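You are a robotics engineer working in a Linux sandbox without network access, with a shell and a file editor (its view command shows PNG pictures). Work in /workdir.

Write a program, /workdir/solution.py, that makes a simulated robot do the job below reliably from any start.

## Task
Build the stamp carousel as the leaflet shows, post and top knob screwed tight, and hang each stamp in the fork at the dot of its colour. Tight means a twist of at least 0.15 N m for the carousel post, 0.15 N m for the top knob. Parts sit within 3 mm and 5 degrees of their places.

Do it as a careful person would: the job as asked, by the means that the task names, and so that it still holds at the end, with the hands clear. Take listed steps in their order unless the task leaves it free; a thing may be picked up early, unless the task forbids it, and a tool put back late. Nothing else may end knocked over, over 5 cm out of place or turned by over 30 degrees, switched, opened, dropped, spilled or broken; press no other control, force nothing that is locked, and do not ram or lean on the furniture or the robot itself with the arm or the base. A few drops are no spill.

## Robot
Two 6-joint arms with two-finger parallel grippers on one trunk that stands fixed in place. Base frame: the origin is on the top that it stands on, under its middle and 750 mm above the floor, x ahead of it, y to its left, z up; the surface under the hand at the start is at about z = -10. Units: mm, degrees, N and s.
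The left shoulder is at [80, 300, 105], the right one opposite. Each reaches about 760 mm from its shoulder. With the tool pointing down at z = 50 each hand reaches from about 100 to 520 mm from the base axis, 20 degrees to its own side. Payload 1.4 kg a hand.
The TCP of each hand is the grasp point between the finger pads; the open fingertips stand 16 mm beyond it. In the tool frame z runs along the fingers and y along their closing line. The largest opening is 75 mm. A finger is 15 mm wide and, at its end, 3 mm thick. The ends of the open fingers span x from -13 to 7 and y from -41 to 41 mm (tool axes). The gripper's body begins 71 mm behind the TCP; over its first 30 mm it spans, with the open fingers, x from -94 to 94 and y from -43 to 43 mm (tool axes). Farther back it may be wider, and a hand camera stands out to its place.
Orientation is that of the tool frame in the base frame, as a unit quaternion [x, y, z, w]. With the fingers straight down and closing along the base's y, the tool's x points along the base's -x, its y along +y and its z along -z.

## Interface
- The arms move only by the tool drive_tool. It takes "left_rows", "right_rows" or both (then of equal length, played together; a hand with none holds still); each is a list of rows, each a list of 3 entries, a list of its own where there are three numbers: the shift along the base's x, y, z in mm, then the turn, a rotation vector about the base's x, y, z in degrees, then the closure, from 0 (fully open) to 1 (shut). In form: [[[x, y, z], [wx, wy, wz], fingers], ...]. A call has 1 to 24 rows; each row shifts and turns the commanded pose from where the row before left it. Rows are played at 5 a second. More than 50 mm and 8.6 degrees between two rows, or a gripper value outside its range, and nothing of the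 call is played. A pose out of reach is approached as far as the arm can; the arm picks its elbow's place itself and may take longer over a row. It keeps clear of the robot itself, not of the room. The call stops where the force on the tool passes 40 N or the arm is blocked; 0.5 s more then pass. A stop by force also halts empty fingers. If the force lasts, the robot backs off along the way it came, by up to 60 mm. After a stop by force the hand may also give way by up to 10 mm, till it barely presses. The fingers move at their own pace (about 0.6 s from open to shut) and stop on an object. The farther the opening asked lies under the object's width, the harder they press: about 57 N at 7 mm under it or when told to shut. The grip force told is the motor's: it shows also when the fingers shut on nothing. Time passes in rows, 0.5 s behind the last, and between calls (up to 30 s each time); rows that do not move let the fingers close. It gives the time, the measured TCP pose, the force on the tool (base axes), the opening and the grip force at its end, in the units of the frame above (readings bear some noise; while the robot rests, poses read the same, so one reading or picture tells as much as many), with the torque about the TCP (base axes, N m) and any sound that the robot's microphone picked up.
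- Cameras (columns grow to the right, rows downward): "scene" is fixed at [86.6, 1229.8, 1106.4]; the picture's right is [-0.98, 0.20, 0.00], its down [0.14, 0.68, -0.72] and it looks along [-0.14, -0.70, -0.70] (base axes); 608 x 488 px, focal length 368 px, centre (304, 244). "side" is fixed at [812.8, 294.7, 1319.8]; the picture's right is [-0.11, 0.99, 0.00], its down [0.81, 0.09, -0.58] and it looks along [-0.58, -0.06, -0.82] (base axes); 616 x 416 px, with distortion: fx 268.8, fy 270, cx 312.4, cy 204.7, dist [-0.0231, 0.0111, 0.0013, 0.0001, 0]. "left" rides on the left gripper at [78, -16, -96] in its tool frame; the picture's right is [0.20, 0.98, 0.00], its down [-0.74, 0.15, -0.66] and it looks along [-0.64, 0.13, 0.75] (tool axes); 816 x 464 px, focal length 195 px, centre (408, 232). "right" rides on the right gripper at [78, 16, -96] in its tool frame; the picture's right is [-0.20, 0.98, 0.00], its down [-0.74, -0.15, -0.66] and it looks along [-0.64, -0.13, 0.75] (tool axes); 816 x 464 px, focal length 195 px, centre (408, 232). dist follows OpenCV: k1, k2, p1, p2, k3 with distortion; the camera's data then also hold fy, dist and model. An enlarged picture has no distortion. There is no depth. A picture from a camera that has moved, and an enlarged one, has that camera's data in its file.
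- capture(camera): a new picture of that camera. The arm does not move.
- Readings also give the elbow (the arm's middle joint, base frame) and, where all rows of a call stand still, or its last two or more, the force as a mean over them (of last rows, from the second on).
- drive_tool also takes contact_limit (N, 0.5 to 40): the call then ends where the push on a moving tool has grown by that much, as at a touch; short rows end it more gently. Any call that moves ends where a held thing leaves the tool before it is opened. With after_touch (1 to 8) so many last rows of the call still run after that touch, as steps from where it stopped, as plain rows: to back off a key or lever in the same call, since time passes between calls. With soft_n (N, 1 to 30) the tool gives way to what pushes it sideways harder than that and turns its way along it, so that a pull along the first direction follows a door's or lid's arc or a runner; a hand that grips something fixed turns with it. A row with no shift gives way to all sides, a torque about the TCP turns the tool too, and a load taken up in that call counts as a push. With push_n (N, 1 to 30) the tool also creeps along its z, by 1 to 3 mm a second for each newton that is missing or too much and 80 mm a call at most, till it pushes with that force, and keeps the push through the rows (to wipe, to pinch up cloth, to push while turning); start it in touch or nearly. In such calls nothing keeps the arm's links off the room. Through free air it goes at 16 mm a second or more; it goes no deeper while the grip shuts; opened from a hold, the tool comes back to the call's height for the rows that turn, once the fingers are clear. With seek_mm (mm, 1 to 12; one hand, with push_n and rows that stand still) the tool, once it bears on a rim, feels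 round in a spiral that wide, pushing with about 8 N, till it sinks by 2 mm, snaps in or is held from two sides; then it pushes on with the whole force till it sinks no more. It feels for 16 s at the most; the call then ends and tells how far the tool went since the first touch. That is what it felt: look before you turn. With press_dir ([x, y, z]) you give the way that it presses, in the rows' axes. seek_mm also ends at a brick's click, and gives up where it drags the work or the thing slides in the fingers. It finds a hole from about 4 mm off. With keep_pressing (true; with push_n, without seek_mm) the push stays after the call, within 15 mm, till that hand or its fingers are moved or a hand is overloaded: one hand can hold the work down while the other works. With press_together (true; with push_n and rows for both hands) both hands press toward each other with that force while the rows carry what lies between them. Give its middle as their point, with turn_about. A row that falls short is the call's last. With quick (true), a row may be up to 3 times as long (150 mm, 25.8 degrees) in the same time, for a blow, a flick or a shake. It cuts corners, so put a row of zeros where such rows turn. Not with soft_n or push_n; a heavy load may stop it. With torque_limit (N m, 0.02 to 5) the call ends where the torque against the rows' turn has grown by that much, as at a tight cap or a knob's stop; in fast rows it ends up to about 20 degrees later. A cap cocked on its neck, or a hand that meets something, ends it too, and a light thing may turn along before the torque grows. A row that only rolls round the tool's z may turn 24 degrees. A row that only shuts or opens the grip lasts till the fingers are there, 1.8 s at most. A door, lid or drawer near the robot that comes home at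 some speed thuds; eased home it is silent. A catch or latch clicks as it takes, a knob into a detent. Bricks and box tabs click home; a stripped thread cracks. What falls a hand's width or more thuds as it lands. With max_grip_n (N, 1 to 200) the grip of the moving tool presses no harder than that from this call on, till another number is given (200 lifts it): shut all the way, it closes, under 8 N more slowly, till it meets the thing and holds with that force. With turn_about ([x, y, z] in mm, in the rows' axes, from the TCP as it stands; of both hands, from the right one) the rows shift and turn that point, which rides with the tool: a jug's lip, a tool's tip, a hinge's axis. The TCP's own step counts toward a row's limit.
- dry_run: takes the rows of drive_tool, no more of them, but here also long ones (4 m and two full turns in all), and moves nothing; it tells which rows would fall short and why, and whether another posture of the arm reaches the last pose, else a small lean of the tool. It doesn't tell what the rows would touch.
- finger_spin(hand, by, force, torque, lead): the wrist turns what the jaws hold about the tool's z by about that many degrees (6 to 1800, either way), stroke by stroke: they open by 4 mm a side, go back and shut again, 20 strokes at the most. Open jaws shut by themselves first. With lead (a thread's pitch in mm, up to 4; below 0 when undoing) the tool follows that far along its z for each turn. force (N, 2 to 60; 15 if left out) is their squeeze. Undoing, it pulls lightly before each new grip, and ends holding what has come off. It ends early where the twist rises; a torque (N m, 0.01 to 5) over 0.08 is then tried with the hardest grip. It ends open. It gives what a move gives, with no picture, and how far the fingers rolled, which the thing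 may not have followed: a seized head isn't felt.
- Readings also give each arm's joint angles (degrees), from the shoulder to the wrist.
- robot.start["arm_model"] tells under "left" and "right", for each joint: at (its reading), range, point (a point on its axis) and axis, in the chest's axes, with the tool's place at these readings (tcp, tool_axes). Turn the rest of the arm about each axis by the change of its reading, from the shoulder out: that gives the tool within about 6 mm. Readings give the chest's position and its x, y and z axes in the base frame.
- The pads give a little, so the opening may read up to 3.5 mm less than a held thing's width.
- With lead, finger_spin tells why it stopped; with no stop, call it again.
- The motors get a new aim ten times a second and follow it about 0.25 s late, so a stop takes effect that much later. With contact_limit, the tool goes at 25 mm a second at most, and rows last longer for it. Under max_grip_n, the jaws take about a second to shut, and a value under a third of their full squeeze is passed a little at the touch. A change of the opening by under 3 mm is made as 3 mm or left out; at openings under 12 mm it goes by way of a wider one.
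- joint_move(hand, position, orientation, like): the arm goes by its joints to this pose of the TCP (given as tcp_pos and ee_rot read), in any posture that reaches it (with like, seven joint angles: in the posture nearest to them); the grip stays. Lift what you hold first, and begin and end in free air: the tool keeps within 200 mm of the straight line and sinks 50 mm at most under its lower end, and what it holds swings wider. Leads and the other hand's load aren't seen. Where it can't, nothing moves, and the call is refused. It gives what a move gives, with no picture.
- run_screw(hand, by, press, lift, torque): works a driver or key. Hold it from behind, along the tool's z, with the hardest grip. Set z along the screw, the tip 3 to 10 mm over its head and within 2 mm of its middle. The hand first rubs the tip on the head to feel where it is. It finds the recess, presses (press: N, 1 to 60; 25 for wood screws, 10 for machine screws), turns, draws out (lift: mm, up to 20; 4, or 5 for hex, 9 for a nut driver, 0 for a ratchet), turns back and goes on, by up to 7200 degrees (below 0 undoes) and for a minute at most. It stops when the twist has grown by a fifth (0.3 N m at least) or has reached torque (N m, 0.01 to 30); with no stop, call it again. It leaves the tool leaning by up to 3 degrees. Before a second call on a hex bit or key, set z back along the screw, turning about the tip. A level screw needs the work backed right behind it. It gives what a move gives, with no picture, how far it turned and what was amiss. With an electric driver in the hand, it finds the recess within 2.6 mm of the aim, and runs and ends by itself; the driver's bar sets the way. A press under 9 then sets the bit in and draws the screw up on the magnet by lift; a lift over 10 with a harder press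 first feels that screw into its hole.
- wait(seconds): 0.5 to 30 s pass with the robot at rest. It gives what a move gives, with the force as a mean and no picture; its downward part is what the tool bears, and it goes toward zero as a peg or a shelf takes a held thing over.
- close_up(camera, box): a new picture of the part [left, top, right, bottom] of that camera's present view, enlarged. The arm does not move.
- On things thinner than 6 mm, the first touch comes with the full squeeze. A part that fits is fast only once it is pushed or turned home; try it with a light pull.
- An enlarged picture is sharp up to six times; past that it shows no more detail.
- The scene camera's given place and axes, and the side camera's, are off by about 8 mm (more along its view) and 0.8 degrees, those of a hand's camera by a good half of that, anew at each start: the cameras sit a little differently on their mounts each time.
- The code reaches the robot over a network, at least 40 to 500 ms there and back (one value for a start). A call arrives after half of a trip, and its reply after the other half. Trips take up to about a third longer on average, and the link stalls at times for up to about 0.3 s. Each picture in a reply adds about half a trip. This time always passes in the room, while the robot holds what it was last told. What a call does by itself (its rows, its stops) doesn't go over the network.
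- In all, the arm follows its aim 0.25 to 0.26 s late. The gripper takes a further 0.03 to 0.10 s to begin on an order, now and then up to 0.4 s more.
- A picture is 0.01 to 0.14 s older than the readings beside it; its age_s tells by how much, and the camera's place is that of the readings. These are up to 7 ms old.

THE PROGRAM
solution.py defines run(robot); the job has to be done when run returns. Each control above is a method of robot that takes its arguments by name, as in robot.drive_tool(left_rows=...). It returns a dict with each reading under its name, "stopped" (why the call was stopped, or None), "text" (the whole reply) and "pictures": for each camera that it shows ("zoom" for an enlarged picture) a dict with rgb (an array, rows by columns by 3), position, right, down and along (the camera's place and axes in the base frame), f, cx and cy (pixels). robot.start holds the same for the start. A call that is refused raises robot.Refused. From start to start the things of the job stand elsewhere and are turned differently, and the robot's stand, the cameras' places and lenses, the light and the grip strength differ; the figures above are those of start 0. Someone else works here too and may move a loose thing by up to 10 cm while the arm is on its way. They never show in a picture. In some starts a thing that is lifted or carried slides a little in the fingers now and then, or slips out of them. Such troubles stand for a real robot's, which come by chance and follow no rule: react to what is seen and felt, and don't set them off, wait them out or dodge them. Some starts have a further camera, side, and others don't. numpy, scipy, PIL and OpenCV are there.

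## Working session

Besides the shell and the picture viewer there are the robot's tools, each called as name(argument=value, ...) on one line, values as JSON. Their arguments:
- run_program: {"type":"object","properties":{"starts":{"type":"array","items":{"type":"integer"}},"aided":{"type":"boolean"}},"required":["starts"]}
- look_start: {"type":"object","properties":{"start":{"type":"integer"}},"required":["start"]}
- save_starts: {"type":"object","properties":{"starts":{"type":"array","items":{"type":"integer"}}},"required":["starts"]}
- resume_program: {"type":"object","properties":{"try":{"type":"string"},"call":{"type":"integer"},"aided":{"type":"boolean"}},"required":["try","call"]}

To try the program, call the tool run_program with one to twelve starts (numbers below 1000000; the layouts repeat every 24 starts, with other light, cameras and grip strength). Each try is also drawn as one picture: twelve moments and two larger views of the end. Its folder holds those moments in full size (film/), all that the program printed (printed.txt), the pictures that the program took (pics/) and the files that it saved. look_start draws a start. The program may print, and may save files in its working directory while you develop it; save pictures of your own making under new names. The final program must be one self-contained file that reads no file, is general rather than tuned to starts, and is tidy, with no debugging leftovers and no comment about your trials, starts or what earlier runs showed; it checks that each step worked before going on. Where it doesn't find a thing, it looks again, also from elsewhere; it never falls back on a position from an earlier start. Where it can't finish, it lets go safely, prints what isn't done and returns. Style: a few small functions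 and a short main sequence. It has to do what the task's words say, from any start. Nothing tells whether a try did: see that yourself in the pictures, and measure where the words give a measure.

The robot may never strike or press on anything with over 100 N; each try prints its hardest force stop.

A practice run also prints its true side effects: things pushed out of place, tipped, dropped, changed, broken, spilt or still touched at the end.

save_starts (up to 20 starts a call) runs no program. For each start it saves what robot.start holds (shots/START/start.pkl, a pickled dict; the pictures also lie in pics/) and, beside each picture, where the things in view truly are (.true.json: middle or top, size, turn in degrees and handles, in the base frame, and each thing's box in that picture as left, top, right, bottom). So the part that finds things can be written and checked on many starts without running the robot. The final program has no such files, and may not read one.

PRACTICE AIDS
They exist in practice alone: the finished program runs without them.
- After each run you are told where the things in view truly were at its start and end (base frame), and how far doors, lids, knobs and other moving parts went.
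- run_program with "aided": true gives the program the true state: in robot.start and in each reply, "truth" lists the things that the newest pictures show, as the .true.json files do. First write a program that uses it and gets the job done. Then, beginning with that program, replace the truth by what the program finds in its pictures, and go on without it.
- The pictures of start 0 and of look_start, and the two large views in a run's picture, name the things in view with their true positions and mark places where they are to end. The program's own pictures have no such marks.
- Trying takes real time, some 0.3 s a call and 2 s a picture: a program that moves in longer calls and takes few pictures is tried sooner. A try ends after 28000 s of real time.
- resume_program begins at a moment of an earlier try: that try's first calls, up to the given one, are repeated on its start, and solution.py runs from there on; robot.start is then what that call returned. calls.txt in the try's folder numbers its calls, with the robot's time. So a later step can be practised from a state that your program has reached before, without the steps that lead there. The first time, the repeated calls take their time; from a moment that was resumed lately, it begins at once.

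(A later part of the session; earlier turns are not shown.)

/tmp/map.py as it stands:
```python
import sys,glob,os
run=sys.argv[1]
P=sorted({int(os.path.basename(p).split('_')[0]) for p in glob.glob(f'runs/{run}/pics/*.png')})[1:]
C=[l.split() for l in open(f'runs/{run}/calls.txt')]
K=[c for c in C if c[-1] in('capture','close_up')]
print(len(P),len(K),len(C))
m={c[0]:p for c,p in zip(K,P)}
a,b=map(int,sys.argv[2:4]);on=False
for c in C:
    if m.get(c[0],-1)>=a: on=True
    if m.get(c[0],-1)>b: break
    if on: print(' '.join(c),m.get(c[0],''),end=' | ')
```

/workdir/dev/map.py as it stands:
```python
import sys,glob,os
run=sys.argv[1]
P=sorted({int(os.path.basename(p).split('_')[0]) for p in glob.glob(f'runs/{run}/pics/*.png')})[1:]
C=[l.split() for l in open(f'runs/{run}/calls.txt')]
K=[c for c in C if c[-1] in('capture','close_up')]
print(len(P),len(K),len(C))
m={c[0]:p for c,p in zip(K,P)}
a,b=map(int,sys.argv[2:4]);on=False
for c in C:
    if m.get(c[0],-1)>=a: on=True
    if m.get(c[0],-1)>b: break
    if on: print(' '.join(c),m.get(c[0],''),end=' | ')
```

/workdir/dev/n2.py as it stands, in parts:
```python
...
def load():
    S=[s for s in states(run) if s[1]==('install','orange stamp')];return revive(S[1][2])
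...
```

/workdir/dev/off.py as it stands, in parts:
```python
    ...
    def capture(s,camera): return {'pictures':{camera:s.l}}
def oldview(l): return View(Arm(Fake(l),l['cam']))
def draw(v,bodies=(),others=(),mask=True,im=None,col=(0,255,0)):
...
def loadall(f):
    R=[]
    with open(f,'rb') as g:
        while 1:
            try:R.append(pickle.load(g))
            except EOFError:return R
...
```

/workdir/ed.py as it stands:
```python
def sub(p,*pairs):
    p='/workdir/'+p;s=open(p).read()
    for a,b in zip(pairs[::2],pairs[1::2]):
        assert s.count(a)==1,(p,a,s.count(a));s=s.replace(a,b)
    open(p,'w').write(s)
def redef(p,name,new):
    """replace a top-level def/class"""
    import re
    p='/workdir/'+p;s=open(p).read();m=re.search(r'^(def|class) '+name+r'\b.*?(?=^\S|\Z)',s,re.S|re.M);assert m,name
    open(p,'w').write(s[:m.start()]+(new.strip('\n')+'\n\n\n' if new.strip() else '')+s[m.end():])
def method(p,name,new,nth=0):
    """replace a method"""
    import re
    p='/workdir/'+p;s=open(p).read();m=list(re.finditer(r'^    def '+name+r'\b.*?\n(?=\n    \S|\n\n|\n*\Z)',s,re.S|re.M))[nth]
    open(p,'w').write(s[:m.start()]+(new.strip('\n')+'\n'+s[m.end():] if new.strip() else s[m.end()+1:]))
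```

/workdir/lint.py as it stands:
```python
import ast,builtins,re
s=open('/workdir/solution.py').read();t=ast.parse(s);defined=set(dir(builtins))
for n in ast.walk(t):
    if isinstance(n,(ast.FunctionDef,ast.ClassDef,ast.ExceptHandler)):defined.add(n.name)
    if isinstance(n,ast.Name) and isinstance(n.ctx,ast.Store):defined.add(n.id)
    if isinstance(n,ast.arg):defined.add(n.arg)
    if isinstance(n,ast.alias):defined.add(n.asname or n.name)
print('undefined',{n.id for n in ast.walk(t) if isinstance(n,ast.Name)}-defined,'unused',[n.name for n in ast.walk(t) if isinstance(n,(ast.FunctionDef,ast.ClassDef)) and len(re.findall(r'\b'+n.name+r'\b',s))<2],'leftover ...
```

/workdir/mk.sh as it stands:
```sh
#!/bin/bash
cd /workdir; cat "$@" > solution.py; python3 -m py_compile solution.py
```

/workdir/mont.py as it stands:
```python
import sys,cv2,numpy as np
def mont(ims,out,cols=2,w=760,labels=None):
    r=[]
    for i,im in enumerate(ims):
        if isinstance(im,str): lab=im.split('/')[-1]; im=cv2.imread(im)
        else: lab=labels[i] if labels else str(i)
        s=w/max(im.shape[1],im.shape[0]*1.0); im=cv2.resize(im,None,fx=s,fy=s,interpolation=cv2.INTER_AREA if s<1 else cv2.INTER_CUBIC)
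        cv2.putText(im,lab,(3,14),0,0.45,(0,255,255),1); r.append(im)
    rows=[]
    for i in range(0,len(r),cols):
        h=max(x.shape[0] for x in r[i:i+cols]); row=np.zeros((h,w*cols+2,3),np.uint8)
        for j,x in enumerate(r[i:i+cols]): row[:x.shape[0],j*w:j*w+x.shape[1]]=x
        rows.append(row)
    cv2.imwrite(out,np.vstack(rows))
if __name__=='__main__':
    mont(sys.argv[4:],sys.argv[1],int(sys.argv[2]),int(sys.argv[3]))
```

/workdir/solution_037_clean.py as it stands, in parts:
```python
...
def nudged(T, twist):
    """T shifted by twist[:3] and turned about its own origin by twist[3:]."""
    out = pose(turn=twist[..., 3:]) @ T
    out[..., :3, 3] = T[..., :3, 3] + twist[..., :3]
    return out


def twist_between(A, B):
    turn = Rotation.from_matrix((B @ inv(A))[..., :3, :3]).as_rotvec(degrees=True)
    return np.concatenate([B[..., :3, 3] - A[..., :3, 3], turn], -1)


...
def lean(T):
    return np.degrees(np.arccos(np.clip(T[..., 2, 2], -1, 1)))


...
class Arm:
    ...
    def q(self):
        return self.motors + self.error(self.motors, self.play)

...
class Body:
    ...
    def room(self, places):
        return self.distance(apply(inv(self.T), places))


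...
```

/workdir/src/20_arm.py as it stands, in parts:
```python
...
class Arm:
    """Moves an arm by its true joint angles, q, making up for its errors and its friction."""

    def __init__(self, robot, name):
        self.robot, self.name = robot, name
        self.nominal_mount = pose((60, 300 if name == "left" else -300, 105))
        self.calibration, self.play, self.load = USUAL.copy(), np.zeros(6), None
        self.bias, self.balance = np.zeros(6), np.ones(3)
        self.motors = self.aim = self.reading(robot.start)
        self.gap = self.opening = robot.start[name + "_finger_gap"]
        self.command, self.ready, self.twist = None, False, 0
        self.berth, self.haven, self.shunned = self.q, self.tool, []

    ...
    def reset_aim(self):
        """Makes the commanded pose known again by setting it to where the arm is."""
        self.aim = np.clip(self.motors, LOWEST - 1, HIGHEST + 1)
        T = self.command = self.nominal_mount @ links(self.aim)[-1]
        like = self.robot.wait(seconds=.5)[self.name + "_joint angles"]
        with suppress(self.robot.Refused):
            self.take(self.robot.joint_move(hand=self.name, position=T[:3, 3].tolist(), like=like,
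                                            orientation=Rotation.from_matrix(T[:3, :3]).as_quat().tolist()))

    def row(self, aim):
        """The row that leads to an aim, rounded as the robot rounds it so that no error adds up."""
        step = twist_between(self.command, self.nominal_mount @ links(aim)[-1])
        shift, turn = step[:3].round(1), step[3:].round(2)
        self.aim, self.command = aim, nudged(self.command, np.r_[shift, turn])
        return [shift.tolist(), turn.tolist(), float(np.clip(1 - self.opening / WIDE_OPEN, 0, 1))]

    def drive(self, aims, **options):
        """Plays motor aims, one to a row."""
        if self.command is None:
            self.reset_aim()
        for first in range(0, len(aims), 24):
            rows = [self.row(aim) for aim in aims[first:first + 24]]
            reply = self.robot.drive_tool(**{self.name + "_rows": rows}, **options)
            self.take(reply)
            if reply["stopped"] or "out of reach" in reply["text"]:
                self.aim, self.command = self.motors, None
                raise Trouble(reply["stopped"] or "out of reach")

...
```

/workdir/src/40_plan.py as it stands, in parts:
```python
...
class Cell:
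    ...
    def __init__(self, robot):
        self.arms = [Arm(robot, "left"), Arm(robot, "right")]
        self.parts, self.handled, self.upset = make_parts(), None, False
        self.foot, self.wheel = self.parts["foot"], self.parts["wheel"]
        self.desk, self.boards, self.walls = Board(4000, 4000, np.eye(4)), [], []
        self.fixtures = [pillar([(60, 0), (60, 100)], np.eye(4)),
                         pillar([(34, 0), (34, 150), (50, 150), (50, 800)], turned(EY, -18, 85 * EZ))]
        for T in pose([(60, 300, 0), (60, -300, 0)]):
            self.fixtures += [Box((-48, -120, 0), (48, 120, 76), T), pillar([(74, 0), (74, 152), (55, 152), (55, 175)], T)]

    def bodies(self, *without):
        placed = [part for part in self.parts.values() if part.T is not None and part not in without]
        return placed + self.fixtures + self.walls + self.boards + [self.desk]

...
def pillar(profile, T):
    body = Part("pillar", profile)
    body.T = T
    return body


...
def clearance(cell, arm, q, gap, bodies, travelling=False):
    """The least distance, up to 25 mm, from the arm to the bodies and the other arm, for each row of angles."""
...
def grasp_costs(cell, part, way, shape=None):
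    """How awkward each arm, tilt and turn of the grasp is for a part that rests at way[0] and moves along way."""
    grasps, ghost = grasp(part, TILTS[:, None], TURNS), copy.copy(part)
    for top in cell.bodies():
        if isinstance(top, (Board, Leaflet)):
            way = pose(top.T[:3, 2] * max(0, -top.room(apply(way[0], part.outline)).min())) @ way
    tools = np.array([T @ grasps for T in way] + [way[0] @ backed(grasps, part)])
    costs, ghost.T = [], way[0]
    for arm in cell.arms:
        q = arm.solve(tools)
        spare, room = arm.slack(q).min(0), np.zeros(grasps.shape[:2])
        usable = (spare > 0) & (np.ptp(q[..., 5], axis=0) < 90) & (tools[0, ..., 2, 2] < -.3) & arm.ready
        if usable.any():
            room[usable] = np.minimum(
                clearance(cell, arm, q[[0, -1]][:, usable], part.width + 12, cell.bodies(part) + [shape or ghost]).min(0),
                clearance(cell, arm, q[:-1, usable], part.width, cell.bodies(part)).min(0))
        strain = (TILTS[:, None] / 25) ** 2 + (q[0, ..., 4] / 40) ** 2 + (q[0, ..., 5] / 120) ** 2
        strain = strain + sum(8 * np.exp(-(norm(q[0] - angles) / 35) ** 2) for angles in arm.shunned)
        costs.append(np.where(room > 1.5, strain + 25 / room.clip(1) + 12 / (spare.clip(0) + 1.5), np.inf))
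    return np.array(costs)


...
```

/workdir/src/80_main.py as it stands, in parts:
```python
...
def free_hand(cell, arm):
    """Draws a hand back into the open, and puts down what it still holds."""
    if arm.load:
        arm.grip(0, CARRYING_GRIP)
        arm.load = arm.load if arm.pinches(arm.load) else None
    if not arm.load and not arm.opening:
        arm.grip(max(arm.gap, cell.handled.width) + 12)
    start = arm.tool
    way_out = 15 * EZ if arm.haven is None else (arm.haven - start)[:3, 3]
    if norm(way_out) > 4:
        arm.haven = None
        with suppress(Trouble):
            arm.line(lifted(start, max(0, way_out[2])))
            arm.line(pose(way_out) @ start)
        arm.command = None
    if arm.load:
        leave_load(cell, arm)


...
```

```bash
cd /workdir/dev && python3 - <<'E'
from off import *
R=loadall('/workdir/runs/043_start317/rec.pkl')
r=[x for x in R if 'left_tcp_pos' in x[3]]
print('043 left at berth',r[len(r)//2][3]['left_tcp_pos'],r[len(r)//2][3]['left_joint angles'])
print('043 right at berth',r[-1][3]['right_tcp_pos'],r[-1][3]['right_joint angles'])
import json
for k in (18,21,26,29,33,36,337,339,341,343,345):print(k,json.load(open(f'/workdir/runs/038_start317/pics/{k:03d}_left.json'))['position'],end=' ')
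E
cd ..; python3 dev/map.py 038_start317 280 297; grep -n "LOOKOUTS\|PARKED" src/*.py
```

```text
043 left at berth [309.6, 301.2, 203.9] [-0.4, -20.9, 0.0, 105.9, 64.3, 89.5, -1.2]
043 right at berth [319.1, -305.4, 211.6] [1.0, -21.1, 0.0, 105.3, 62.2, 93.5, 0.3]
18 [153.6, 89.9, 327.3] 21 [131.3, 158.2, 262.0] 26 [96.9, 159.3, 270.6] 29 [297.8, 149.0, 291.2] 33 [348.9, 321.0, 298.7] 36 [173.8, 284.2, 245.0] 337 [236.0, 299.8, 260.9] 339 [284.2, 83.8, 287.3] 341 [124.3, 153.9, 255.2] 343 [286.6, 145.9, 286.7] 345 [169.6, 281.4, 240.0] 437 437 1145
249 602.6 s capture 290 | 250 604.5 s drive_tool  | 251 604.6 s close_up 292 | 252 607.3 s drive_tool  | 253 609.7 s drive_tool  | 254 609.8 s capture 295 | 255 611.6 s drive_tool  | 256 611.7 s close_up 297 | 257 613.9 s drive_tool  | src/50_survey.py:4:LOOKOUTS = np.array([(0, 5, -5, 85, -20, 20), (5, 0, 10, 75, -30, -100), (-20, -10, 20, 75, -25, -110),
src/50_survey.py:7:RAISED = LOOKOUTS + (0, -22, -5, 0, 0, 0)
src/50_survey.py:8:PARKED = np.array([0., -20, 15, 65, 0, 0])
src/50_survey.py:25:    for lookouts in (LOOKOUTS, RAISED):
src/50_survey.py:35:    arm.ready, arm.berth = True, PARKED
src/55_find.py:132:        find_parts(cell, views + [view for arm in cell.arms if arm.ready for view in tour(cell, arm, LOOKOUTS[::2])])
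```

```bash
cd /workdir && cat > solution.py <<'E'
def run(robot):
    still = [[0, 0, 0], [0, 0, 0], 0]
    def bob(what):
        r = robot.drive_tool(left_rows=3 * [[[0, 0, -10], [0, 0, 0], 0]] + 3 * [[[0, 0, 10], [0, 0, 0], 0]] + 4 * [still])
        print(what, r['left_tcp_pos'])
    robot.drive_tool(left_rows=4 * [[[0, 0, 25], [0, 0, 0], 0]])
    bob('first'); bob('again')
    robot.drive_tool(right_rows=2 * [[[0, 0, 10], [0, 0, 0], 0]]); bob('after a plain right move')
    for _ in range(2):
        r = robot.drive_tool(right_rows=3 * [[[0, 0, 10], [0, 0, 0], 0]] + 3 * [[[0, 0, -10], [0, 0, 0], 0]], contact_limit=.5)
        bob('after ' + str(r['stopped'])[:40])
    for _ in range(2):
        r = robot.wait(seconds=.5)
        robot.joint_move(hand='right', position=r['right_tcp_pos'], orientation=r['right_ee_rot'], like=r['right_joint angles'])
        bob('after right joint_move')
E
```

```text
(no output)
```

resume_program(try="043_start327", call=1)

```text
start 327: the program ran to its end; ended at 34 s after 15 calls; force stops 0; side effects: none; picture: runs/045_start327/film.png
truly, at the start (base frame, mm): carousel foot middle [350.0, 141.0, 8.0], turned -53.0 degrees; brass collar middle [351.0, 288.0, 0.0], turned -83.0 degrees; red urgent stamp middle [155.0, -11.0, 32.0], turned 33.0 degrees; blue copy stamp middle [174.0, 127.0, 32.0], turned -155.0 degrees; green paid stamp middle [195.0, -37.0, 32.0], turned -139.0 degrees; yellow draft stamp middle [135.0, 149.0, 32.0], turned -139.0 degrees; purple filed stamp middle [124.0, 47.0, 32.0], turned -69.0 degrees; white sent stamp middle [252.0, 12.0, 32.0], turned -139.0 degrees; orange void stamp middle [5.0, 139.0, 24.0], turned 179.0 degrees; black checked stamp middle [246.0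, 75.0, 32.0], turned 116.0 degrees; stamp wheel middle [567.0, 346.0, 12.0], turned -132.0 degrees; nylon spacer middle [513.0, 498.0, 7.0], turned -19.0 degrees; carousel post middle [501.0, 180.0, 6.0], turned -179.0 degrees; top knob middle [476.0, 459.0, 15.0], turned -92.0 degrees; carousel parts board middle [536.0, 350.0, 4.0], turned -132.0 degrees; carousel leaflet middle [513.0, -27.0, 127.0], turned -139.0 degrees
truly, at the end (base frame, mm): carousel foot middle [350.0, 141.0, 8.0], turned -53.0 degrees; brass collar middle [351.0, 288.0, 0.0], turned -83.0 degrees; red urgent stamp middle [155.0, -11.0, 32.0], turned 33.0 degrees; blue copy stamp middle [174.0, 127.0, 32.0], turned -155.0 degrees; green paid stamp middle [195.0, -37.0, 32.0], turned -139.0 degrees; yellow draft stamp middle [135.0, 149.0, 32.0], turned -139.0 degrees; purple filed stamp middle [124.0, 47.0, 32.0], turned -69.0 degrees; white sent stamp middle [252.0, 12.0, 32.0], turned -139.0 degrees; orange void stamp middle [5.0, 139.0, 24.0], turned 179.0 degrees; black checked stamp middle [246.0, 75.0, 32.0], turned 116.0 degrees; stamp wheel middle [567.0, 346.0, 12.0], turned -132.0 degrees; nylon spacer middle [513.0, 498.0, 7.0], turned -19.0 degrees; carousel post middle [501.0, 180.0, 6.0], turned -179.0 degrees; top knob middle [476.0, 459.0, 15.0], turned -92.0 degrees; carousel parts board middle [536.0, 350.0, 4.0], turned -132.0 degrees; carousel leaflet middle [513.0, -27.0, 127.0], turned -139.0 degrees
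first [397.1, 293.1, 149.5]
again [395.4, 292.5, 147.1]
after a plain right move [395.9, 292.7, 146.8]
after stopped in row 5 (right hand): the force [394.5, 292.7, 142.2]
after stopped in row 5 (right hand): the force [393.6, 292.5, 138.5]
after right joint_move [393.2, 292.6, 138.1]
after right joint_move [393.2, 292.9, 138.6]
```

```bash
cd /workdir && grep -n "command" src/*.py; python3 - <<'E'
from ed import *
sub('src/20_arm.py','''    def __init__(self, robot, name):
        self.robot, self.name = robot, name
''','''    def __init__(self, robot, name, commands):
        self.robot, self.name = robot, name
        self.commands = commands  # the commanded poses of both arms, since a stop of either resets both
''','self.command, self.ready, self.twist = None, False, 0','self.ready, self.twist = False, 0',
'T = self.command = ','T = self.commands[self.name] = ',
'''        step = twist_between(self.command, self''','''        command = self.commands[self.name]
        step = twist_between(command, self''','self.aim, self.command = aim, nudged(self.command,','self.aim, self.commands[self.name] = aim, nudged(command,',
'if self.command is None:','if self.name not in self.commands:','''self.aim, self.command = self.motors, None
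''','''self.aim = self.motors
                self.commands.clear()
''')
sub('src/40_plan.py','''        self.arms = [Arm(robot, "left"), Arm(robot, "right")]
''','''        commands = {}
        self.arms = [Arm(robot, "left", commands), Arm(robot, "right", commands)]
''')
sub('src/80_main.py','''        arm.command = None
''','''    arm.commands.clear()
''')
E
sed -i "s/Arm(Fake(l),l\['cam'\])/Arm(Fake(l),l['cam'],{})/" dev/off.py
grep -n "command" src/*.py; ./mk.sh src/*.py; python3 lint.py; awk 'length>120' solution.py | wc -l; cd dev; timeout 550 python3 sim.py 0 5 11 2>&1 | grep -v tightened
```

```text
src/20_arm.py:25:        self.command, self.ready, self.twist = None, False, 0
src/20_arm.py:77:        """Makes the commanded pose known again by setting it to where the arm is."""
src/20_arm.py:79:        T = self.command = self.nominal_mount @ links(self.aim)[-1]
src/20_arm.py:87:        step = twist_between(self.command, self.nominal_mount @ links(aim)[-1])
src/20_arm.py:89:        self.aim, self.command = aim, nudged(self.command, np.r_[shift, turn])
src/20_arm.py:94:        if self.command is None:
src/20_arm.py:101:                self.aim, self.command = self.motors, None
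src/80_main.py:31:        arm.command = None
src/20_arm.py:18:    def __init__(self, robot, name, commands):
src/20_arm.py:20:        self.commands = commands  # the commanded poses of both arms, since a stop of either resets both
src/20_arm.py:78:        """Makes the commanded pose known again by setting it to where the arm is."""
src/20_arm.py:80:        T = self.commands[self.name] = self.nominal_mount @ links(self.aim)[-1]
src/20_arm.py:88:        command = self.commands[self.name]
src/20_arm.py:89:        step = twist_between(command, self.nominal_mount @ links(aim)[-1])
src/20_arm.py:91:        self.aim, self.commands[self.name] = aim, nudged(command, np.r_[shift, turn])
src/20_arm.py:96:        if self.name not in self.commands:
src/20_arm.py:104:                self.commands.clear()
src/40_plan.py:15:        commands = {}
src/40_plan.py:16:        self.arms = [Arm(robot, "left", commands), Arm(robot, "right", commands)]
src/80_main.py:31:    arm.commands.clear()
undefined set() unused ['run'] leftovers []
3
0  pos:(posL105)L55L0 col:L8 whe:(bluL0)L24 spa:L24 kno:L16L0 yel:(blaL8)L8 gre:(greL-90)(greL-55)L8 blu:L0 red:L16 bla:L8 ora:L8 whi:L8 pur:L8 13s
5  pos:R24R0 col: whe:(bluR8)(blaR8)R24 spa:R24 kno:R32R16 yel:(whiR8)R8 gre:R8 blu:R8 red:R8 bla:R8 ora:R8 whi:R-12 pur:R8 7s
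11  pos:(posL-90)L-55L8 col:L16 whe:L24 spa:L24 kno:L16L24 yel:L8 gre:(bluL8)L16 blu:L8 red:L16 bla:L8 ora:L16 whi:L16 pur:L16 5s
```

```bash
cd /workdir && for d in runs/0{31,32,34,35,36,37,38,42,43,44}_*; do awk '{if(p=="wait"){w++; if($4!="joint_move")r++}; p=$4} END{print w, r+0}' $d/calls.txt; done | awk '{a+=$1;b+=$2}END{print a,b}'; cd dev; python3 - <<'E'
from off import *
g=j=0
for f in sorted(glob.glob('/workdir/runs/0[34][1246]*/rec.pkl')+glob.glob('/workdir/runs/043*/rec.pkl')):
    R=loadall(f);n=[x[0] for x in R];g+=(np.diff(n)>1).sum();j+=sum(x[1]=='joint_move' for x in R)
print('gaps',g,'joint moves',j)
E
cd ..; awk 'length>120' solution.py
```

```text
150 0
gaps 0 joint moves 81
            self.fixtures += [Box((-48, -120, 0), (48, 120, 76), T), pillar([(74, 0), (74, 152), (55, 152), (55, 175)], T)]
                clearance(cell, arm, q[[0, -1]][:, usable], part.width + 12, cell.bodies(part) + [shape or ghost]).min(0),
            swings = np.arange(0, 360 if lean(rest) else 180 if isinstance(part, Stamp) else 1, min(12, 600 / part.height))
```

```bash
cd /workdir && python3 - <<'E'
from ed import *
sub('src/40_plan.py','''(48, 120, 76), T), pillar(''','''(48, 120, 76), T),
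                              pillar(''',
'''            room[usable] = np.minimum(
                clearance(cell, arm, q[[0, -1]][:, usable], part.width + 12, cell.bodies(part) + [shape or ghost]).min(0),
                clearance(cell, arm, q[:-1, usable], part.width, cell.bodies(part)).min(0))
''','''            opened = clearance(cell, arm, q[[0, -1]][:, usable], part.width + 12, cell.bodies(part) + [shape or ghost])
            holding = clearance(cell, arm, q[:-1, usable], part.width, cell.bodies(part))
            room[usable] = np.vstack([opened, holding]).min(0)
''')
sub('src/55_find.py','''            swings = np.arange(0, 360 if lean(rest) else 180 if isinstance(part, Stamp) else 1, min(12, 600 / part.height))
''','''            span = 360 if lean(rest) else 180 if isinstance(part, Stamp) else 1
            swings = np.arange(0, span, min(12, 600 / part.height))
''')
E
./mk.sh src/*.py; python3 lint.py; md5sum solution.py; cp solution.py solution_046_clean.py; rm -rf src_bak46; cp -r src src_bak46; (cd dev; timeout 550 python3 sim.py 0 2>&1 | grep -v tightened)
```

```text
undefined set() unused ['run'] leftovers []
23aeaa55256d6bf31b82aba157d2a105  solution.py
0  pos:(posL105)L55L0 col:L8 whe:(bluL0)L24 spa:L24 kno:L16L0 yel:(blaL8)L8 gre:(greL-90)(greL-55)L8 blu:L0 red:L16 bla:L8 ora:L8 whi:L8 pur:L8 11s
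```

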